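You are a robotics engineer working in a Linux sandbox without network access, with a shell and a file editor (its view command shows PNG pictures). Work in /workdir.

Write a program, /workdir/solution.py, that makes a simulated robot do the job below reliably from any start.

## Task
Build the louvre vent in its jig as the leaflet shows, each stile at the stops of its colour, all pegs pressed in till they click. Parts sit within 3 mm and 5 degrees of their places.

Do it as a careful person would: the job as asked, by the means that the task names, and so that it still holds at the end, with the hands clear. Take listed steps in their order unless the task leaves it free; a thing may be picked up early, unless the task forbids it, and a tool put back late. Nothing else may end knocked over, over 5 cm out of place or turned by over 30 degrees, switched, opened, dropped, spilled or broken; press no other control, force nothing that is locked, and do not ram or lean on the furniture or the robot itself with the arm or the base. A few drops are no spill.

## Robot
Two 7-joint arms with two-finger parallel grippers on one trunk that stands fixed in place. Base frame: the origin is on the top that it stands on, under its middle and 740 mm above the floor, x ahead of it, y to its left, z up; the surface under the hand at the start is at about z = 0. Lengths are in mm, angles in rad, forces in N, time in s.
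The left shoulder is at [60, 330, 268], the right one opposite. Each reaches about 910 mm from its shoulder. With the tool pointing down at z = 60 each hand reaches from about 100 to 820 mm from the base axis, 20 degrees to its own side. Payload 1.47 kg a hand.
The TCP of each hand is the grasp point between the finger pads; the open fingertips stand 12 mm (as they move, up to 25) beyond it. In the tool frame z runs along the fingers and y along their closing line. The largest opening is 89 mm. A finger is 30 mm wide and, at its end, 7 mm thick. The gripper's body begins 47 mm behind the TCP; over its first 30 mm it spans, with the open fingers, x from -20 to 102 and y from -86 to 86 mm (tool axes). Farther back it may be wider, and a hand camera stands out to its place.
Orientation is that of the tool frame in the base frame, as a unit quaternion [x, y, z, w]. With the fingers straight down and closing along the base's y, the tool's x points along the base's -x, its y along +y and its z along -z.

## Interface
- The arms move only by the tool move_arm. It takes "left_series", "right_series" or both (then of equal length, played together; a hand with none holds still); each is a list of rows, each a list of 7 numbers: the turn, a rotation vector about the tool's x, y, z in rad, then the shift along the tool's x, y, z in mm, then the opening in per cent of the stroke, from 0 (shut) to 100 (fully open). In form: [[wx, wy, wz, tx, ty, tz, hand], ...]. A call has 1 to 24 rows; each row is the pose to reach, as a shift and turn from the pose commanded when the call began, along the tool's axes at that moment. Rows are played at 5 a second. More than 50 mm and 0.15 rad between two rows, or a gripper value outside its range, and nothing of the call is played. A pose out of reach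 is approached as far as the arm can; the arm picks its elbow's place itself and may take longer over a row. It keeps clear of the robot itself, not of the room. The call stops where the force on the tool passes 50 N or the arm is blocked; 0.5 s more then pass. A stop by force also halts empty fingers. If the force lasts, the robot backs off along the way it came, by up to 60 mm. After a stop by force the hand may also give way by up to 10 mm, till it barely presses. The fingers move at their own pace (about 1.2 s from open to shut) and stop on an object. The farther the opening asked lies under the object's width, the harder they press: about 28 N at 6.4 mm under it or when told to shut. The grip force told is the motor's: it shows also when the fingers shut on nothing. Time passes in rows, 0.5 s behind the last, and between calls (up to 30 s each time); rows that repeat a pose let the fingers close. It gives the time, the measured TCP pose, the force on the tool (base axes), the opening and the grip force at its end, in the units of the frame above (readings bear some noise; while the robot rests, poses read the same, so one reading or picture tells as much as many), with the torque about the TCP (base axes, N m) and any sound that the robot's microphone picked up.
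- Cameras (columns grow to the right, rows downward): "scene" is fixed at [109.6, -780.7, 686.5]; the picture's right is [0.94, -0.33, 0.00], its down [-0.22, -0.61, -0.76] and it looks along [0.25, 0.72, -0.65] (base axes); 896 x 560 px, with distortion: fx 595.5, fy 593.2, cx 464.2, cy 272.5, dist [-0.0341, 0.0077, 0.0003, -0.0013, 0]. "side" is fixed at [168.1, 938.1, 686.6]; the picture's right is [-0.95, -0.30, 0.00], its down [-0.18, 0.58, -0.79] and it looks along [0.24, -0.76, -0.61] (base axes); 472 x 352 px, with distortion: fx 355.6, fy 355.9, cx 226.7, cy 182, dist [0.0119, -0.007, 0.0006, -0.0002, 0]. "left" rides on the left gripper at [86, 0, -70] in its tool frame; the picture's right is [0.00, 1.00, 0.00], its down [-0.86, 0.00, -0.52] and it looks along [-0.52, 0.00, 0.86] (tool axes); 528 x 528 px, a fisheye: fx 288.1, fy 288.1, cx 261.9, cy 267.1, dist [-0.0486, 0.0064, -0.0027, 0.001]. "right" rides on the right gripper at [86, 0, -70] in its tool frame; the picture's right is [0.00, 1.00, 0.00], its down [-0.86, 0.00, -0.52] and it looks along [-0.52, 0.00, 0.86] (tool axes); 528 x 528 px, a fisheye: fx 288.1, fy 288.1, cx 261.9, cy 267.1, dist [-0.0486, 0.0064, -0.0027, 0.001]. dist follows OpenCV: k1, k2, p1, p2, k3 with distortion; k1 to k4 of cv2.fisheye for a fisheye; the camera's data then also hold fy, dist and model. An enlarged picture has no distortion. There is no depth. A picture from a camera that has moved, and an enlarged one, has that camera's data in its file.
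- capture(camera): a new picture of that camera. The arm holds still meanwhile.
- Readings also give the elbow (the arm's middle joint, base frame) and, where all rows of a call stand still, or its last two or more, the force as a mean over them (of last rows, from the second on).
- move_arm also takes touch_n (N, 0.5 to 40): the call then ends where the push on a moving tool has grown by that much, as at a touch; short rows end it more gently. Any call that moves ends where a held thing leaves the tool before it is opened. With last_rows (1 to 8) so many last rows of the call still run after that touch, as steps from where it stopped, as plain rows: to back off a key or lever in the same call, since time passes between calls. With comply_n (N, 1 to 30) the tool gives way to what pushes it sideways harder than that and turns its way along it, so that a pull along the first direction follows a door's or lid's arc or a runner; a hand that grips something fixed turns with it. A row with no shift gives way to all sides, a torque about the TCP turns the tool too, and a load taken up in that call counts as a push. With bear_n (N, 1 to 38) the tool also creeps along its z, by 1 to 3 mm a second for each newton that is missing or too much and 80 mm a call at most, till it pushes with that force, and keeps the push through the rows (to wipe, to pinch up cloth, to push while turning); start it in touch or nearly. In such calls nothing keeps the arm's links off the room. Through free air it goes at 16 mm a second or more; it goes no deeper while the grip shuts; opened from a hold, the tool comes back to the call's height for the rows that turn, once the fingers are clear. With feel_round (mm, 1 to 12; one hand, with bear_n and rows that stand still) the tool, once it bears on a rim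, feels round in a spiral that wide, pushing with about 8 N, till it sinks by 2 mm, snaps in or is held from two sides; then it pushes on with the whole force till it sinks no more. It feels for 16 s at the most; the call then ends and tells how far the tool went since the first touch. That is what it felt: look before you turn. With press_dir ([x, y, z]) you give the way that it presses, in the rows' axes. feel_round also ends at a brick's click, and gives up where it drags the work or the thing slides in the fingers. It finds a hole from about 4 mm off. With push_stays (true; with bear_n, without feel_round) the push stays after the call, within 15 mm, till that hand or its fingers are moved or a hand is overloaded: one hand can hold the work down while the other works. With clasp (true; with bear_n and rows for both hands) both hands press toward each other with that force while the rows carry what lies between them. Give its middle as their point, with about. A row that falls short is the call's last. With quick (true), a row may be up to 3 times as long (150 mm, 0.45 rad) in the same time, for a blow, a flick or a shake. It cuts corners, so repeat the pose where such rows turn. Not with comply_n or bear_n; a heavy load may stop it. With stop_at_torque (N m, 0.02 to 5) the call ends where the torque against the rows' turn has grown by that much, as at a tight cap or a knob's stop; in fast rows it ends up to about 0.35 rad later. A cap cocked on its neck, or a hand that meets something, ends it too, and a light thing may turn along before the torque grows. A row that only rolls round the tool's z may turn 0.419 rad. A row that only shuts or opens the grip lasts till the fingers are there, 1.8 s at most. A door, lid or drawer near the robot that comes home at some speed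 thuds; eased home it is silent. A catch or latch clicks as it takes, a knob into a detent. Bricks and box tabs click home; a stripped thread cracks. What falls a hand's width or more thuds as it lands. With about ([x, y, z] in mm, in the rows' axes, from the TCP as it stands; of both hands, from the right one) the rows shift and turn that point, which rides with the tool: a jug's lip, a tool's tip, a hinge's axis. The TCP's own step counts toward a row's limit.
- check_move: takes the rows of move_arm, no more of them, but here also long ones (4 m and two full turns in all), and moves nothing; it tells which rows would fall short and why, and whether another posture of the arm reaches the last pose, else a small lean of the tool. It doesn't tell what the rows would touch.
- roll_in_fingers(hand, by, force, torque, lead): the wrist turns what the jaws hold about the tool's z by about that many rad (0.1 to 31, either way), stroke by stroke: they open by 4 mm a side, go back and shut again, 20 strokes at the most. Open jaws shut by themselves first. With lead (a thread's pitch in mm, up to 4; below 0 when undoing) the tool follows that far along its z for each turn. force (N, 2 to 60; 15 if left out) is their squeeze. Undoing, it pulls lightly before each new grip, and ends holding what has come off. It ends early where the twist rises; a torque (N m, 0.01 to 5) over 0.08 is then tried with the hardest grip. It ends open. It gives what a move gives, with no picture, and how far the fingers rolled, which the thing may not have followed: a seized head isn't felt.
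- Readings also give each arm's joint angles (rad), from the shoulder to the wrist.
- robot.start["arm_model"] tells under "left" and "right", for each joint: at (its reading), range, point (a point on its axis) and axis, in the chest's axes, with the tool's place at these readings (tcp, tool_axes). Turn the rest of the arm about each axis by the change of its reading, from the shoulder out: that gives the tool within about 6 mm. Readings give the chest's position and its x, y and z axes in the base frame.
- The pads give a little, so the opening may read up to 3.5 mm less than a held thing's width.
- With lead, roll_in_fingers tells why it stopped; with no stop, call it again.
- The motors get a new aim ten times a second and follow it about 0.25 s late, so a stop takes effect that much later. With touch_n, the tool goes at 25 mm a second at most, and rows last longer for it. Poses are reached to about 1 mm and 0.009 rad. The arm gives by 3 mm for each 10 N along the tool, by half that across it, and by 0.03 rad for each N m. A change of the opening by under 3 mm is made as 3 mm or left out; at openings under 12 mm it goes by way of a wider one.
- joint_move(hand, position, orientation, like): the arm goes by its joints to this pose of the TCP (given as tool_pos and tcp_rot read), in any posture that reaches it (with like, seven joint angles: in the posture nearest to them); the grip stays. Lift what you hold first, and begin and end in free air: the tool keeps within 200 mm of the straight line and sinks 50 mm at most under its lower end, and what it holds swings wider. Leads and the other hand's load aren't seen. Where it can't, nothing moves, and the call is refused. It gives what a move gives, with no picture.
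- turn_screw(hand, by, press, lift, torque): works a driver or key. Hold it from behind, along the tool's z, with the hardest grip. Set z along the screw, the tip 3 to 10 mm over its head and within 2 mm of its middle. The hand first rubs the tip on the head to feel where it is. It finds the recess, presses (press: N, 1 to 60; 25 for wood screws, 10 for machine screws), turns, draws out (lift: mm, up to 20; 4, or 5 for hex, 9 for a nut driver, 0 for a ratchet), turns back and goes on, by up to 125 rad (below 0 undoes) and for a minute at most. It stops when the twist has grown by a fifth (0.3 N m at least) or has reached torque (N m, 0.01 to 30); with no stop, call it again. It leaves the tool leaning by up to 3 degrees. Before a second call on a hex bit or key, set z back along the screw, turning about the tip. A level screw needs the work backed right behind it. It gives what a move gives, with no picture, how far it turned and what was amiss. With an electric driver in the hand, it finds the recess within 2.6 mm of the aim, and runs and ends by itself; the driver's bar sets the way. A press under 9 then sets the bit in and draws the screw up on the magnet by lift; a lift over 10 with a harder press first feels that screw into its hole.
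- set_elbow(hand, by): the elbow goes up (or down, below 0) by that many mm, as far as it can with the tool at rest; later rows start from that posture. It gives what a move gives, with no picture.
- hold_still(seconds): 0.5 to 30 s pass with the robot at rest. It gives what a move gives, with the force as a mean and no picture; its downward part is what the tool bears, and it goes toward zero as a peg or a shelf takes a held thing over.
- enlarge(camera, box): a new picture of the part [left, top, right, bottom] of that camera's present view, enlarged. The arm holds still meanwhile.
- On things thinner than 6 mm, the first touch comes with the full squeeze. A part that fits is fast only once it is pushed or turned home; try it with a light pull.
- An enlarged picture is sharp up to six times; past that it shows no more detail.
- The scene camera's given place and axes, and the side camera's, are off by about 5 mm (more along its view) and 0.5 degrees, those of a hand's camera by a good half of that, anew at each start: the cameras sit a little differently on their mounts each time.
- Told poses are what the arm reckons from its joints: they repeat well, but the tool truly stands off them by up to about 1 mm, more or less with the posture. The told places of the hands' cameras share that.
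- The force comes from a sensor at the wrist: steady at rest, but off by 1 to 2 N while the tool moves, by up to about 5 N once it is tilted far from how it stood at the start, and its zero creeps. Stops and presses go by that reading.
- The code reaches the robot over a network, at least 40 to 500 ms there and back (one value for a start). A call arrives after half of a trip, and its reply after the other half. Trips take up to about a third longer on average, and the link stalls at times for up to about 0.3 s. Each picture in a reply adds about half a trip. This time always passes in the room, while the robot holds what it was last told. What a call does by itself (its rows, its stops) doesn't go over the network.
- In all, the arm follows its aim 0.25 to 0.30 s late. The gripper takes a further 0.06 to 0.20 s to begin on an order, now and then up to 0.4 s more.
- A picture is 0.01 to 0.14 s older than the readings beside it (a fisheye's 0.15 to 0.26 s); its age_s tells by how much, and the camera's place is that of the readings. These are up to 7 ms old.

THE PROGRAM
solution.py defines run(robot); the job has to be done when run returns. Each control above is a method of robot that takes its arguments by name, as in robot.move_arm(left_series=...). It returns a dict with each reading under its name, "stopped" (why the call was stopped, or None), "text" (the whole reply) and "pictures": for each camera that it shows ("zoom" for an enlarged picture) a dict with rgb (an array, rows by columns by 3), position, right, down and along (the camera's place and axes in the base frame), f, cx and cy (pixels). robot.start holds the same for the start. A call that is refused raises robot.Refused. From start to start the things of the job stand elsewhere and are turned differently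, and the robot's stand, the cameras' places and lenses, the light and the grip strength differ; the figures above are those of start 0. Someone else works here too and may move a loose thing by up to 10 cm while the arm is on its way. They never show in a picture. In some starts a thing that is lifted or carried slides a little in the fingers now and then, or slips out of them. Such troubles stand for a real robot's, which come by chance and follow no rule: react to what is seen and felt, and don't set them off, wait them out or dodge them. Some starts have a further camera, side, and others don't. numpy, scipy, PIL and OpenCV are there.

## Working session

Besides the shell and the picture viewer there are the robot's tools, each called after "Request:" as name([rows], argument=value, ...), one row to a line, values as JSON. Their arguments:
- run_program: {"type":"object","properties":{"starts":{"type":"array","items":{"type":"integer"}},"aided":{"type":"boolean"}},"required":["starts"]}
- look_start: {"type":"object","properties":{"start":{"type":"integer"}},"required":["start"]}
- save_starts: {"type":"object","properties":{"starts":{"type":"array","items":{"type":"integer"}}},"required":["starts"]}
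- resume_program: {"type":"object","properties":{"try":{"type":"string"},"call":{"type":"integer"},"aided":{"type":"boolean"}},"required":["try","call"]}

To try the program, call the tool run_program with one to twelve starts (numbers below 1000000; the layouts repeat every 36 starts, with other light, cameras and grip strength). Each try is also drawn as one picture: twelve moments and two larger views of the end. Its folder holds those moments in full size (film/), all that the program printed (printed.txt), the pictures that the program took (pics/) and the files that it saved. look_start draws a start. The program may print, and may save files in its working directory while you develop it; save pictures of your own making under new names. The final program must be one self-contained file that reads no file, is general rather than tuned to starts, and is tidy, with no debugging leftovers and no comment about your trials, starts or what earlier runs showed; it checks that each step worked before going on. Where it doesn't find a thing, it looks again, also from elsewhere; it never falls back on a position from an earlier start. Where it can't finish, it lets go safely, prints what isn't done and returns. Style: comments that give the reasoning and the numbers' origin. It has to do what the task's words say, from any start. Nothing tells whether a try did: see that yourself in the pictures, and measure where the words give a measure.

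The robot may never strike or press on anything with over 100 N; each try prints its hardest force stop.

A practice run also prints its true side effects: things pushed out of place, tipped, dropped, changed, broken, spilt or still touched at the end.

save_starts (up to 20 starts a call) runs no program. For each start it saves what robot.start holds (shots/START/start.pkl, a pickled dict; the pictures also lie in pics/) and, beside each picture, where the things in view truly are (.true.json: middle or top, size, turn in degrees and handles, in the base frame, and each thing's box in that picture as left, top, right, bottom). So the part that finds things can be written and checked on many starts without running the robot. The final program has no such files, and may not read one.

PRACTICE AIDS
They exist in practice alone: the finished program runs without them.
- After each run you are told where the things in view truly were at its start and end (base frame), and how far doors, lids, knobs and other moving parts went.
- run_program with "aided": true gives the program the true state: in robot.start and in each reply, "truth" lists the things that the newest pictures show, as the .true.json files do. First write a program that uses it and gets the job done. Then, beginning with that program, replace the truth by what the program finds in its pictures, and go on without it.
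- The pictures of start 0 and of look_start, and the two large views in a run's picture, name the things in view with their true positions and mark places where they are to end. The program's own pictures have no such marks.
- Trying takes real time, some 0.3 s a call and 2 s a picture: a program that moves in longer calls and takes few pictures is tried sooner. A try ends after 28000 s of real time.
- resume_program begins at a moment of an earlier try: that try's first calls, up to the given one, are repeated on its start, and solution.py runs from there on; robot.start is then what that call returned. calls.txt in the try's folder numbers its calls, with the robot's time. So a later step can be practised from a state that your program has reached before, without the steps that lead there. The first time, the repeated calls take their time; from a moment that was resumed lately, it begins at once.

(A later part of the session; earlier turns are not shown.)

Request:
run_program(starts=[180,181,182,183,184,185,186,187,188,189,190,191], aided=false)

```text
start 180: the program ran to its end; ended at 1170 s after 826 calls; force stops 0; side effects: none; picture: runs/062_start180/film.png
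truly, at the start (base frame, mm): red-marked stile middle [383.0, -179.0, 20.0], turned -3.0 degrees; lapped rail middle [411.0, -323.0, 20.0], turned 90.0 degrees; cover bead middle [335.0, 402.0, 6.0], turned -4.0 degrees; blue-marked stile middle [339.0, -241.0, 20.0], turned 4.0 degrees; lapped rail middle [366.0, -413.0, 20.0], turned 77.0 degrees; cover bead middle [335.0, 534.0, 6.0], turned -151.0 degrees; louvre slat middle [242.0, 328.0, 30.0], turned 93.0 degrees; louvre slat middle [251.0, 300.0, 30.0], turned 93.0 degrees; louvre slat middle [261.0, 271.0, 30.0], turned 93.0 degrees; louvre slat middle [270.0, 242.0, 30.0], turned 93.0 degrees; louvre slat middle [279.0, 214.0, 30.0], turned 93.0 degrees; corner peg middle [472.0, 331.0, 35.0], turned -90.0 degrees; button peg middle [597.0, 386.0, 6.0], turned -50.0 degrees; corner peg middle [472.0, 297.0, 35.0], turned -90.0 degrees; button peg middle [421.0, 280.0, 6.0], turned 124.0 degrees; corner peg middle [472.0, 263.0, 35.0], turned -90.0 degrees
truly, at the end (base frame, mm): red-marked stile middle [274.0, 15.0, 32.0], turned -90.0 degrees; lapped rail middle [365.0, -102.0, 32.0], turned 90.0 degrees; cover bead middle [274.0, 15.0, 58.0], turned -90.0 degrees; blue-marked stile middle [456.0, 15.0, 32.0], turned -90.0 degrees; lapped rail middle [365.0, 132.0, 32.0], turned 90.0 degrees; cover bead middle [456.0, 16.0, 58.0], turned 90.0 degrees; louvre slat middle [366.0, -57.0, 33.0], turned 90.0 degrees; louvre slat middle [364.0, -21.0, 33.0], turned 90.0 degrees; louvre slat middle [366.0, 15.0, 33.0], turned 90.0 degrees; louvre slat middle [366.0, 51.0, 33.0], turned 90.0 degrees; louvre slat middle [365.0, 87.0, 33.0], turned 90.0 degrees; corner peg middle [456.0, 132.0, 43.0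], turned -121.0 degrees; button peg middle [456.0, -39.0, 57.0], turned -139.0 degrees; corner peg middle [274.0, 132.0, 43.0], turned -148.0 degrees; button peg middle [273.0, 69.0, 57.0], turned -77.0 degrees; corner peg middle [456.0, -102.0, 43.0], turned -151.0 degrees
The vent is built.

start 181: the program ran to its end; ended at 1130 s after 835 calls; force stops 2, the hardest at 50 N; side effects: none; picture: runs/062_start181/film.png
truly, at the start (base frame, mm): red-marked stile middle [319.0, -197.0, 20.0], turned -4.0 degrees; lapped rail middle [286.0, -345.0, 20.0], turned 94.0 degrees; cover bead middle [503.0, 403.0, 6.0], turned -2.0 degrees; blue-marked stile middle [347.0, -257.0, 20.0], turned -1.0 degrees; lapped rail middle [408.0, -412.0, 20.0], turned -93.0 degrees; cover bead middle [271.0, 523.0, 6.0], turned -49.0 degrees; louvre slat middle [320.0, 340.0, 30.0], turned 76.0 degrees; louvre slat middle [320.0, 310.0, 30.0], turned 76.0 degrees; louvre slat middle [320.0, 280.0, 30.0], turned 76.0 degrees; louvre slat middle [320.0, 250.0, 30.0], turned 76.0 degrees; louvre slat middle [320.0, 220.0, 30.0], turned 76.0 degrees; corner peg middle [472.0, 331.0, 35.0], turned -90.0 degrees; button peg middle [661.0, 226.0, 6.0], turned -37.0 degrees; corner peg middle [472.0, 297.0, 35.0], turned -90.0 degrees; button peg middle [562.0, 325.0, 6.0], turned -41.0 degrees; corner peg middle [472.0, 263.0, 35.0], turned -90.0 degrees
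truly, at the end (base frame, mm): red-marked stile middle [274.0, 15.0, 32.0], turned -90.0 degrees; lapped rail middle [365.0, -102.0, 32.0], turned 90.0 degrees; cover bead middle [273.0, 15.0, 58.0], turned -90.0 degrees; blue-marked stile middle [456.0, 15.0, 32.0], turned -90.0 degrees; lapped rail middle [365.0, 132.0, 32.0], turned -90.0 degrees; cover bead middle [457.0, 14.0, 58.0], turned 90.0 degrees; louvre slat middle [366.0, -57.0, 33.0], turned 90.0 degrees; louvre slat middle [366.0, -21.0, 33.0], turned 90.0 degrees; louvre slat middle [366.0, 15.0, 33.0], turned 90.0 degrees; louvre slat middle [365.0, 51.0, 33.0], turned 90.0 degrees; louvre slat middle [366.0, 87.0, 33.0], turned 90.0 degrees; corner peg middle [456.0, 132.0, 43.0], turned -120.0 degrees; button peg middle [456.0, -39.0, 57.0], turned -164.0 degrees; corner peg middle [274.0, 132.0, 43.0], turned -149.0 degrees; button peg middle [456.0, 69.0, 57.0], turned -111.0 degrees; corner peg middle [456.0, -102.0, 43.0], turned -151.0 degrees
button peg: the button peg is not where it was seen
button peg: the button peg was not gripped
The vent is built.

start 182: the program ran to its end; ended at 2405 s after 1329 calls; force stops 0; side effects: none; picture: runs/062_start182/film.png
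truly, at the start (base frame, mm): red-marked stile middle [330.0, -199.0, 20.0], turned 1.0 degrees; lapped rail middle [438.0, -358.0, 20.0], turned -88.0 degrees; cover bead middle [373.0, 414.0, 6.0], turned 4.0 degrees; blue-marked stile middle [308.0, -280.0, 20.0], turned -1.0 degrees; lapped rail middle [334.0, -436.0, 20.0], turned -90.0 degrees; cover bead middle [180.0, 499.0, 6.0], turned -113.0 degrees; louvre slat middle [255.0, 330.0, 30.0], turned 88.0 degrees; louvre slat middle [262.0, 301.0, 30.0], turned 88.0 degrees; louvre slat middle [269.0, 271.0, 30.0], turned 88.0 degrees; louvre slat middle [275.0, 242.0, 30.0], turned 88.0 degrees; louvre slat middle [282.0, 213.0, 30.0], turned 88.0 degrees; corner peg middle [472.0, 331.0, 35.0], turned -90.0 degrees; button peg middle [384.0, 290.0, 6.0], turned -149.0 degrees; corner peg middle [472.0, 297.0, 35.0], turned -90.0 degrees; button peg middle [575.0, 204.0, 6.0], turned -28.0 degrees; corner peg middle [472.0, 263.0, 35.0], turned -90.0 degrees
truly, at the end (base frame, mm): red-marked stile middle [274.0, 15.0, 32.0], turned -90.0 degrees; lapped rail middle [365.0, -102.0, 32.0], turned -90.0 degrees; cover bead middle [274.0, 15.0, 58.0], turned -90.0 degrees; blue-marked stile middle [456.0, 16.0, 32.0], turned -90.0 degrees; lapped rail middle [365.0, 132.0, 32.0], turned -90.0 degrees; cover bead middle [456.0, 15.0, 58.0], turned 90.0 degrees; louvre slat middle [365.0, -57.0, 33.0], turned 90.0 degrees; louvre slat middle [365.0, -21.0, 33.0], turned 90.0 degrees; louvre slat middle [364.0, 15.0, 33.0], turned 90.0 degrees; louvre slat middle [365.0, 51.0, 33.0], turned 90.0 degrees; louvre slat middle [364.0, 87.0, 33.0], turned 90.0 degrees; corner peg middle [456.0, 133.0, 43.0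], turned -121.0 degrees; button peg middle [273.0, -39.0, 57.0], turned -12.0 degrees; corner peg middle [274.0, 132.0, 43.0], turned -150.0 degrees; button peg middle [456.0, 70.0, 57.0], turned 52.0 degrees; corner peg middle [455.0, -101.0, 43.0], turned -150.0 degrees
slat 5: the slat is not fully in its grooves
slat 5: the slat was not gripped
slat 5: the slat is not where it was seen
slat 5: the slat is not fully in its grooves
slat 5: the slat did not come between the fingers
slat 5: the slat is not fully in its grooves
slat 5: the slat is not in the fingers as it was
slat 5: the slat is not fully in its grooves
slat 5: the slat is not where it was seen
button peg: the button peg had to be drawn into the open
The vent is built.

start 183: the program ran to its end; ended at 1113 s after 831 calls; force stops 0; side effects: none; picture: runs/062_start183/film.png
truly, at the start (base frame, mm): red-marked stile middle [291.0, -184.0, 20.0], turned 5.0 degrees; lapped rail middle [350.0, -323.0, 20.0], turned -99.0 degrees; cover bead middle [338.0, 400.0, 6.0], turned -179.0 degrees; blue-marked stile middle [288.0, -258.0, 20.0], turned 0.0 degrees; lapped rail middle [396.0, -431.0, 20.0], turned 110.0 degrees; cover bead middle [266.0, 521.0, 6.0], turned -139.0 degrees; louvre slat middle [272.0, 333.0, 30.0], turned 69.0 degrees; louvre slat middle [268.0, 303.0, 30.0], turned 69.0 degrees; louvre slat middle [265.0, 273.0, 30.0], turned 69.0 degrees; louvre slat middle [261.0, 243.0, 30.0], turned 69.0 degrees; louvre slat middle [257.0, 213.0, 30.0], turned 69.0 degrees; corner peg middle [422.0, 331.0, 35.0], turned -90.0 degrees; button peg middle [596.0, 294.0, 6.0], turned 56.0 degrees; corner peg middle [422.0, 297.0, 35.0], turned -90.0 degrees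; button peg middle [543.0, 301.0, 6.0], turned -48.0 degrees; corner peg middle [422.0, 263.0, 35.0], turned -90.0 degrees
truly, at the end (base frame, mm): red-marked stile middle [224.0, 15.0, 32.0], turned -90.0 degrees; lapped rail middle [315.0, -102.0, 32.0], turned -90.0 degrees; cover bead middle [224.0, 15.0, 58.0], turned 90.0 degrees; blue-marked stile middle [406.0, 15.0, 32.0], turned -90.0 degrees; lapped rail middle [315.0, 132.0, 32.0], turned 90.0 degrees; cover bead middle [406.0, 15.0, 58.0], turned 90.0 degrees; louvre slat middle [315.0, -57.0, 33.0], turned 90.0 degrees; louvre slat middle [316.0, -21.0, 33.0], turned 90.0 degrees; louvre slat middle [316.0, 15.0, 33.0], turned 90.0 degrees; louvre slat middle [314.0, 51.0, 33.0], turned 90.0 degrees; louvre slat middle [315.0, 87.0, 33.0], turned 90.0 degrees; corner peg middle [406.0, 132.0, 43.0], turned -119.0 degrees; button peg middle [406.0, -39.0, 57.0], turned -162.0 degrees; corner peg middle [223.0, 132.0, 43.0], turned -150.0 degrees; button peg middle [406.0, 69.0, 57.0], turned -108.0 degrees; corner peg middle [406.0, -102.0, 43.0], turned -150.0 degrees
slat 1: the slat slipped out of the fingers
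The vent is built.

start 184: the program ran to its end; ended at 1397 s after 973 calls; force stops 1, the hardest at 50 N; side effects: none; picture: runs/062_start184/film.png
truly, at the start (base frame, mm): red-marked stile middle [336.0, -202.0, 20.0], turned 0.0 degrees; lapped rail middle [313.0, -346.0, 20.0], turned -84.0 degrees; cover bead middle [348.0, 389.0, 6.0], turned -5.0 degrees; blue-marked stile middle [422.0, -267.0, 20.0], turned -7.0 degrees; lapped rail middle [413.0, -445.0, 20.0], turned 93.0 degrees; cover bead middle [368.0, 480.0, 6.0], turned 18.0 degrees; louvre slat middle [329.0, 323.0, 30.0], turned 75.0 degrees; louvre slat middle [328.0, 293.0, 30.0], turned 75.0 degrees; louvre slat middle [328.0, 263.0, 30.0], turned 75.0 degrees; louvre slat middle [328.0, 233.0, 30.0], turned 75.0 degrees; louvre slat middle [327.0, 203.0, 30.0], turned 75.0 degrees; corner peg middle [472.0, 331.0, 35.0], turned -90.0 degrees; button peg middle [565.0, 368.0, 6.0], turned 15.0 degrees; corner peg middle [472.0, 297.0, 35.0], turned -90.0 degrees; button peg middle [537.0, 296.0, 8.0], turned 170.0 degrees; corner peg middle [472.0, 263.0, 35.0], turned -90.0 degrees
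truly, at the end (base frame, mm): red-marked stile middle [274.0, 14.0, 32.0], turned -90.0 degrees; lapped rail middle [364.0, -102.0, 32.0], turned -90.0 degrees; cover bead middle [274.0, 14.0, 58.0], turned -90.0 degrees; blue-marked stile middle [456.0, 16.0, 32.0], turned -90.0 degrees; lapped rail middle [365.0, 132.0, 32.0], turned 90.0 degrees; cover bead middle [455.0, 16.0, 58.0], turned -90.0 degrees; louvre slat middle [365.0, -57.0, 33.0], turned 90.0 degrees; louvre slat middle [365.0, -21.0, 33.0], turned 90.0 degrees; louvre slat middle [365.0, 15.0, 33.0], turned 90.0 degrees; louvre slat middle [365.0, 51.0, 33.0], turned 90.0 degrees; louvre slat middle [365.0, 87.0, 33.0], turned 90.0 degrees; corner peg middle [456.0, 133.0, 43.0], turned -120.0 degrees; button peg middle [456.0, 70.0, 57.0], turned -109.0 degrees; corner peg middle [274.0, 131.0, 43.0], turned -147.0 degrees; button peg middle [455.0, -38.0, 57.0], turned -150.0 degrees; corner peg middle [455.0, -102.0, 43.0], turned -139.0 degrees
red stile: the red stile slipped out of the fingers
blue stile: the blue stile slipped out of the fingers
corner peg: the corner peg slipped out of the fingers
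button peg: the button peg had to be drawn into the open
button peg: the button peg had to be drawn into the open
button peg: the button peg had to be drawn into the open
button peg: the button peg had to be drawn into the open
button peg: the button peg slipped out of the fingers
The vent is built.

start 185: the program ran to its end; ended at 1033 s after 776 calls; force stops 0; side effects: none; picture: runs/062_start185/film.png
truly, at the start (base frame, mm): red-marked stile middle [413.0, -178.0, 20.0], turned 4.0 degrees; lapped rail middle [343.0, -316.0, 20.0], turned -91.0 degrees; cover bead middle [401.0, 426.0, 6.0], turned 2.0 degrees; blue-marked stile middle [408.0, -262.0, 20.0], turned -1.0 degrees; lapped rail middle [275.0, -418.0, 20.0], turned 74.0 degrees; cover bead middle [437.0, 506.0, 6.0], turned -169.0 degrees; louvre slat middle [253.0, 329.0, 30.0], turned 75.0 degrees; louvre slat middle [253.0, 299.0, 30.0], turned 75.0 degrees; louvre slat middle [253.0, 269.0, 30.0], turned 75.0 degrees; louvre slat middle [253.0, 239.0, 30.0], turned 75.0 degrees; louvre slat middle [253.0, 209.0, 30.0], turned 75.0 degrees; corner peg middle [417.0, 304.0, 35.0], turned -88.0 degrees; button peg middle [585.0, 323.0, 6.0], turned 61.0 degrees; corner peg middle [418.0, 270.0, 35.0], turned -88.0 degrees; button peg middle [639.0, 297.0, 6.0], turned -19.0 degrees; corner peg middle [420.0, 236.0, 35.0], turned -88.0 degrees
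truly, at the end (base frame, mm): red-marked stile middle [274.0, 16.0, 32.0], turned -90.0 degrees; lapped rail middle [365.0, -102.0, 32.0], turned -90.0 degrees; cover bead middle [274.0, 16.0, 58.0], turned -90.0 degrees; blue-marked stile middle [456.0, 16.0, 32.0], turned -90.0 degrees; lapped rail middle [365.0, 132.0, 32.0], turned -90.0 degrees; cover bead middle [456.0, 16.0, 58.0], turned 90.0 degrees; louvre slat middle [366.0, -57.0, 33.0], turned 90.0 degrees; louvre slat middle [364.0, -21.0, 33.0], turned 90.0 degrees; louvre slat middle [365.0, 15.0, 33.0], turned 90.0 degrees; louvre slat middle [365.0, 51.0, 33.0], turned 90.0 degrees; louvre slat middle [364.0, 87.0, 33.0], turned 90.0 degrees; corner peg middle [456.0, 133.0, 43.0], turned -120.0 degrees; button peg middle [456.0, -38.0, 57.0], turned -146.0 degrees; corner peg middle [274.0, 132.0, 43.0], turned -149.0 degrees; button peg middle [456.0, 70.0, 57.0], turned -110.0 degrees; corner peg middle [456.0, -102.0, 43.0], turned -149.0 degrees
The vent is built.

start 186: the program ran to its end; ended at 1295 s after 870 calls; force stops 0; side effects: none; picture: runs/062_start186/film.png
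truly, at the start (base frame, mm): red-marked stile middle [345.0, -180.0, 20.0], turned -6.0 degrees; lapped rail middle [355.0, -321.0, 20.0], turned -90.0 degrees; cover bead middle [298.0, 410.0, 6.0], turned 0.0 degrees; blue-marked stile middle [310.0, -267.0, 20.0], turned 3.0 degrees; lapped rail middle [344.0, -392.0, 20.0], turned -79.0 degrees; cover bead middle [545.0, 433.0, 6.0], turned 170.0 degrees; louvre slat middle [236.0, 333.0, 30.0], turned 100.0 degrees; louvre slat middle [248.0, 306.0, 30.0], turned 100.0 degrees; louvre slat middle [261.0, 279.0, 30.0], turned 100.0 degrees; louvre slat middle [273.0, 251.0, 30.0], turned 100.0 degrees; louvre slat middle [285.0, 224.0, 30.0], turned 100.0 degrees; corner peg middle [472.0, 331.0, 35.0], turned -90.0 degrees; button peg middle [386.0, 269.0, 6.0], turned -139.0 degrees; corner peg middle [472.0, 297.0, 35.0], turned -90.0 degrees; button peg middle [614.0, 236.0, 6.0], turned -26.0 degrees; corner peg middle [472.0, 263.0, 35.0], turned -90.0 degrees
truly, at the end (base frame, mm): red-marked stile middle [274.0, 16.0, 32.0], turned -90.0 degrees; lapped rail middle [364.0, -102.0, 32.0], turned -90.0 degrees; cover bead middle [274.0, 15.0, 58.0], turned -90.0 degrees; blue-marked stile middle [456.0, 15.0, 32.0], turned -90.0 degrees; lapped rail middle [365.0, 132.0, 32.0], turned -90.0 degrees; cover bead middle [456.0, 15.0, 58.0], turned 90.0 degrees; louvre slat middle [365.0, -57.0, 33.0], turned 90.0 degrees; louvre slat middle [365.0, -21.0, 33.0], turned 90.0 degrees; louvre slat middle [365.0, 15.0, 33.0], turned 90.0 degrees; louvre slat middle [365.0, 51.0, 33.0], turned 90.0 degrees; louvre slat middle [364.0, 87.0, 33.0], turned 90.0 degrees; corner peg middle [456.0, 132.0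, 43.0], turned -120.0 degrees; button peg middle [274.0, -38.0, 57.0], turned -14.0 degrees; corner peg middle [274.0, 133.0, 43.0], turned -149.0 degrees; button peg middle [456.0, -40.0, 57.0], turned -139.0 degrees; corner peg middle [455.0, -103.0, 43.0], turned -150.0 degrees
rail: the rail is not fully in its seat
The vent is built.

start 187: the program ran to its end; ended at 1240 s after 850 calls; force stops 0; side effects: none; picture: runs/062_start187/film.png
truly, at the start (base frame, mm): red-marked stile middle [321.0, -176.0, 20.0], turned -4.0 degrees; lapped rail middle [363.0, -305.0, 20.0], turned -85.0 degrees; cover bead middle [443.0, 410.0, 6.0], turned 0.0 degrees; blue-marked stile middle [393.0, -236.0, 20.0], turned -1.0 degrees; lapped rail middle [284.0, -416.0, 20.0], turned 69.0 degrees; cover bead middle [206.0, 409.0, 6.0], turned 174.0 degrees; louvre slat middle [251.0, 330.0, 30.0], turned 79.0 degrees; louvre slat middle [253.0, 300.0, 30.0], turned 79.0 degrees; louvre slat middle [254.0, 270.0, 30.0], turned 79.0 degrees; louvre slat middle [256.0, 240.0, 30.0], turned 79.0 degrees; louvre slat middle [257.0, 210.0, 30.0], turned 79.0 degrees; corner peg middle [435.0, 338.0, 35.0], turned -85.0 degrees; button peg middle [577.0, 350.0, 6.0], turned 130.0 degrees; corner peg middle [438.0, 304.0, 35.0], turned -85.0 degrees; button peg middle [572.0, 295.0, 6.0], turned 152.0 degrees; corner peg middle [441.0, 270.0, 35.0], turned -85.0 degrees
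truly, at the end (base frame, mm): red-marked stile middle [274.0, 16.0, 32.0], turned -90.0 degrees; lapped rail middle [365.0, -102.0, 32.0], turned -90.0 degrees; cover bead middle [456.0, 15.0, 58.0], turned -90.0 degrees; blue-marked stile middle [456.0, 15.0, 32.0], turned -90.0 degrees; lapped rail middle [365.0, 133.0, 32.0], turned -90.0 degrees; cover bead middle [274.0, 16.0, 58.0], turned 90.0 degrees; louvre slat middle [365.0, -57.0, 33.0], turned 90.0 degrees; louvre slat middle [365.0, -21.0, 33.0], turned 90.0 degrees; louvre slat middle [365.0, 15.0, 33.0], turned 90.0 degrees; louvre slat middle [365.0, 51.0, 33.0], turned 90.0 degrees; louvre slat middle [365.0, 87.0, 33.0], turned 90.0 degrees; corner peg middle [456.0, 132.0, 43.0], turned -119.0 degrees; button peg middle [456.0, -38.0, 57.0], turned -160.0 degrees; corner peg middle [274.0, 133.0, 43.0], turned -149.0 degrees; button peg middle [456.0, 69.0, 57.0], turned -130.0 degrees; corner peg middle [456.0, -102.0, 43.0], turned -152.0 degrees
blue stile: the blue stile slipped out of the fingers
The vent is built.

start 188: the program ran to its end; ended at 1332 s after 942 calls; force stops 0; side effects: none; picture: runs/062_start188/film.png
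truly, at the start (base frame, mm): red-marked stile middle [419.0, -178.0, 20.0], turned -1.0 degrees; lapped rail middle [329.0, -324.0, 20.0], turned -93.0 degrees; cover bead middle [345.0, 405.0, 6.0], turned 0.0 degrees; blue-marked stile middle [436.0, -265.0, 20.0], turned 2.0 degrees; lapped rail middle [265.0, -408.0, 20.0], turned -85.0 degrees; cover bead middle [271.0, 481.0, 6.0], turned 166.0 degrees; louvre slat middle [252.0, 340.0, 30.0], turned 84.0 degrees; louvre slat middle [256.0, 310.0, 30.0], turned 84.0 degrees; louvre slat middle [261.0, 281.0, 30.0], turned 84.0 degrees; louvre slat middle [265.0, 251.0, 30.0], turned 84.0 degrees; louvre slat middle [269.0, 221.0, 30.0], turned 84.0 degrees; corner peg middle [457.0, 348.0, 35.0], turned -91.0 degrees; button peg middle [554.0, 333.0, 6.0], turned -1.0 degrees; corner peg middle [456.0, 314.0, 35.0], turned -91.0 degrees; button peg middle [637.0, 267.0, 6.0], turned 106.0 degrees; corner peg middle [456.0, 280.0, 35.0], turned -91.0 degrees
truly, at the end (base frame, mm): red-marked stile middle [274.0, 16.0, 32.0], turned -90.0 degrees; lapped rail middle [365.0, -102.0, 32.0], turned -90.0 degrees; cover bead middle [285.0, 17.0, 58.0], turned -78.0 degrees; blue-marked stile middle [456.0, 15.0, 32.0], turned -90.0 degrees; lapped rail middle [365.0, 132.0, 32.0], turned 90.0 degrees; cover bead middle [456.0, 15.0, 58.0], turned 90.0 degrees; louvre slat middle [366.0, -57.0, 33.0], turned 90.0 degrees; louvre slat middle [366.0, -21.0, 33.0], turned 90.0 degrees; louvre slat middle [365.0, 15.0, 33.0], turned 90.0 degrees; louvre slat middle [365.0, 51.0, 33.0], turned 90.0 degrees; louvre slat middle [365.0, 87.0, 33.0], turned 90.0 degrees; corner peg middle [456.0, 132.0, 43.0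], turned -120.0 degrees; button peg middle [456.0, -39.0, 57.0], turned -163.0 degrees; corner peg middle [274.0, 133.0, 43.0], turned -149.0 degrees; button peg middle [456.0, 69.0, 57.0], turned -131.0 degrees; corner peg middle [456.0, -102.0, 43.0], turned -149.0 degrees
button peg: the button peg did not come between the fingers
button peg: the cover bead is not where it was seen
button peg: the cover bead is not where it was seen
The vent is built.

start 189: the program ran to its end; ended at 1669 s after 931 calls; force stops 1, the hardest at 50 N; side effects: none; picture: runs/062_start189/film.png
truly, at the start (base frame, mm): red-marked stile middle [361.0, -179.0, 20.0], turned 0.0 degrees; lapped rail middle [318.0, -307.0, 20.0], turned -97.0 degrees; cover bead middle [361.0, 396.0, 6.0], turned 2.0 degrees; blue-marked stile middle [341.0, -238.0, 20.0], turned -4.0 degrees; lapped rail middle [428.0, -425.0, 20.0], turned -127.0 degrees; cover bead middle [245.0, 468.0, 6.0], turned -10.0 degrees; louvre slat middle [353.0, 327.0, 30.0], turned 73.0 degrees; louvre slat middle [351.0, 297.0, 30.0], turned 73.0 degrees; louvre slat middle [350.0, 267.0, 30.0], turned 73.0 degrees; louvre slat middle [348.0, 237.0, 30.0], turned 73.0 degrees; louvre slat middle [347.0, 207.0, 30.0], turned 73.0 degrees; corner peg middle [472.0, 336.0, 35.0], turned -89.0 degrees; button peg middle [542.0, 389.0, 6.0], turned 31.0 degrees; corner peg middle [472.0, 302.0, 35.0], turned -89.0 degrees; button peg middle [697.0, 229.0, 6.0], turned 59.0 degrees; corner peg middle [473.0, 268.0, 35.0], turned -89.0 degrees
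truly, at the end (base frame, mm): red-marked stile middle [274.0, 15.0, 32.0], turned -90.0 degrees; lapped rail middle [364.0, -101.0, 32.0], turned -90.0 degrees; cover bead middle [274.0, 15.0, 58.0], turned -90.0 degrees; blue-marked stile middle [456.0, 16.0, 32.0], turned -90.0 degrees; lapped rail middle [365.0, 132.0, 32.0], turned -90.0 degrees; cover bead middle [456.0, 15.0, 58.0], turned 90.0 degrees; louvre slat middle [365.0, -57.0, 33.0], turned 90.0 degrees; louvre slat middle [365.0, -21.0, 33.0], turned 90.0 degrees; louvre slat middle [364.0, 15.0, 33.0], turned 90.0 degrees; louvre slat middle [364.0, 51.0, 33.0], turned 90.0 degrees; louvre slat middle [365.0, 87.0, 33.0], turned 90.0 degrees; corner peg middle [456.0, 133.0, 43.0], turned -139.0 degrees; button peg middle [456.0, -39.0, 57.0], turned -138.0 degrees; corner peg middle [274.0, 132.0, 43.0], turned -148.0 degrees; button peg middle [456.0, 70.0, 57.0], turned 113.0 degrees; corner peg middle [455.0, -101.0, 43.0], turned -151.0 degrees
cover bead: the cover bead slipped out of the fingers
cover bead: the cover bead slipped out of the fingers
cover bead: the cover bead did not come between the fingers
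button peg: the button peg slipped out of the fingers
The vent is built.

start 190: the program ran to its end; ended at 1287 s after 810 calls; force stops 1, the hardest at 50 N; side effects: none; picture: runs/062_start190/film.png
truly, at the start (base frame, mm): red-marked stile middle [390.0, -201.0, 20.0], turned 0.0 degrees; lapped rail middle [447.0, -453.0, 20.0], turned -100.0 degrees; cover bead middle [359.0, 413.0, 6.0], turned -5.0 degrees; blue-marked stile middle [377.0, -270.0, 20.0], turned 9.0 degrees; lapped rail middle [391.0, -356.0, 20.0], turned -91.0 degrees; cover bead middle [435.0, 549.0, 6.0], turned 155.0 degrees; louvre slat middle [296.0, 329.0, 30.0], turned 78.0 degrees; louvre slat middle [298.0, 299.0, 30.0], turned 78.0 degrees; louvre slat middle [299.0, 269.0, 30.0], turned 78.0 degrees; louvre slat middle [300.0, 239.0, 30.0], turned 78.0 degrees; louvre slat middle [301.0, 209.0, 30.0], turned 78.0 degrees; corner peg middle [461.0, 336.0, 35.0], turned -104.0 degrees; button peg middle [639.0, 330.0, 6.0], turned -77.0 degrees; corner peg middle [453.0, 303.0, 35.0], turned -104.0 degrees; button peg middle [632.0, 255.0, 6.0], turned -34.0 degrees; corner peg middle [444.0, 270.0, 35.0], turned -104.0 degrees
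truly, at the end (base frame, mm): red-marked stile middle [274.0, 16.0, 32.0], turned -90.0 degrees; lapped rail middle [364.0, 132.0, 32.0], turned -90.0 degrees; cover bead middle [274.0, 15.0, 58.0], turned -90.0 degrees; blue-marked stile middle [456.0, 15.0, 32.0], turned -90.0 degrees; lapped rail middle [365.0, -102.0, 32.0], turned -90.0 degrees; cover bead middle [456.0, 15.0, 58.0], turned 90.0 degrees; louvre slat middle [365.0, -57.0, 33.0], turned 90.0 degrees; louvre slat middle [365.0, -21.0, 33.0], turned 90.0 degrees; louvre slat middle [365.0, 15.0, 33.0], turned 90.0 degrees; louvre slat middle [365.0, 51.0, 33.0], turned 90.0 degrees; louvre slat middle [364.0, 87.0, 33.0], turned 90.0 degrees; corner peg middle [456.0, 132.0, 43.0], turned -120.0 degrees; button peg middle [456.0, -39.0, 57.0], turned -137.0 degrees; corner peg middle [274.0, 133.0, 43.0], turned -148.0 degrees; button peg middle [456.0, 69.0, 57.0], turned -108.0 degrees; corner peg middle [456.0, -102.0, 43.0], turned -150.0 degrees
The vent is built.

start 191: the program ran to its end; ended at 962 s after 726 calls; force stops 0; side effects: none; picture: runs/062_start191/film.png
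truly, at the start (base frame, mm): red-marked stile middle [275.0, -539.0, 20.0], turned -4.0 degrees; lapped rail middle [255.0, -675.0, 20.0], turned -84.0 degrees; cover bead middle [330.0, 84.0, 6.0], turned -10.0 degrees; blue-marked stile middle [312.0, -603.0, 20.0], turned 1.0 degrees; lapped rail middle [396.0, -754.0, 20.0], turned 102.0 degrees; cover bead middle [285.0, 210.0, 6.0], turned -2.0 degrees; louvre slat middle [169.0, -11.0, 30.0], turned 92.0 degrees; louvre slat middle [178.0, -39.0, 30.0], turned 92.0 degrees; louvre slat middle [186.0, -68.0, 30.0], turned 92.0 degrees; louvre slat middle [195.0, -97.0, 30.0], turned 92.0 degrees; louvre slat middle [203.0, -126.0, 30.0], turned 92.0 degrees; corner peg middle [539.0, -55.0, 35.0], turned -88.0 degrees; button peg middle [442.0, -72.0, 6.0], turned 103.0 degrees; corner peg middle [540.0, -89.0, 35.0], turned -88.0 degrees; button peg middle [450.0, 12.0, 6.0], turned 54.0 degrees; corner peg middle [542.0, -123.0, 35.0], turned -88.0 degrees
truly, at the end (base frame, mm): red-marked stile middle [224.0, -335.0, 32.0], turned -90.0 degrees; lapped rail middle [314.0, -452.0, 32.0], turned -90.0 degrees; cover bead middle [223.0, -336.0, 58.0], turned -90.0 degrees; blue-marked stile middle [406.0, -335.0, 32.0], turned -90.0 degrees; lapped rail middle [314.0, -218.0, 32.0], turned 90.0 degrees; cover bead middle [405.0, -335.0, 58.0], turned -90.0 degrees; louvre slat middle [314.0, -408.0, 33.0], turned 90.0 degrees; louvre slat middle [314.0, -372.0, 33.0], turned 90.0 degrees; louvre slat middle [314.0, -336.0, 33.0], turned 90.0 degrees; louvre slat middle [314.0, -300.0, 33.0], turned 90.0 degrees; louvre slat middle [314.0, -264.0, 33.0], turned 90.0 degrees; corner peg middle [406.0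, -218.0, 43.0], turned -121.0 degrees; button peg middle [405.0, -282.0, 57.0], turned -60.0 degrees; corner peg middle [224.0, -219.0, 44.0], turned 180.0 degrees; button peg middle [405.0, -389.0, 57.0], turned -26.0 degrees; corner peg middle [405.0, -452.0, 43.0], turned -120.0 degrees
The vent is built.
```

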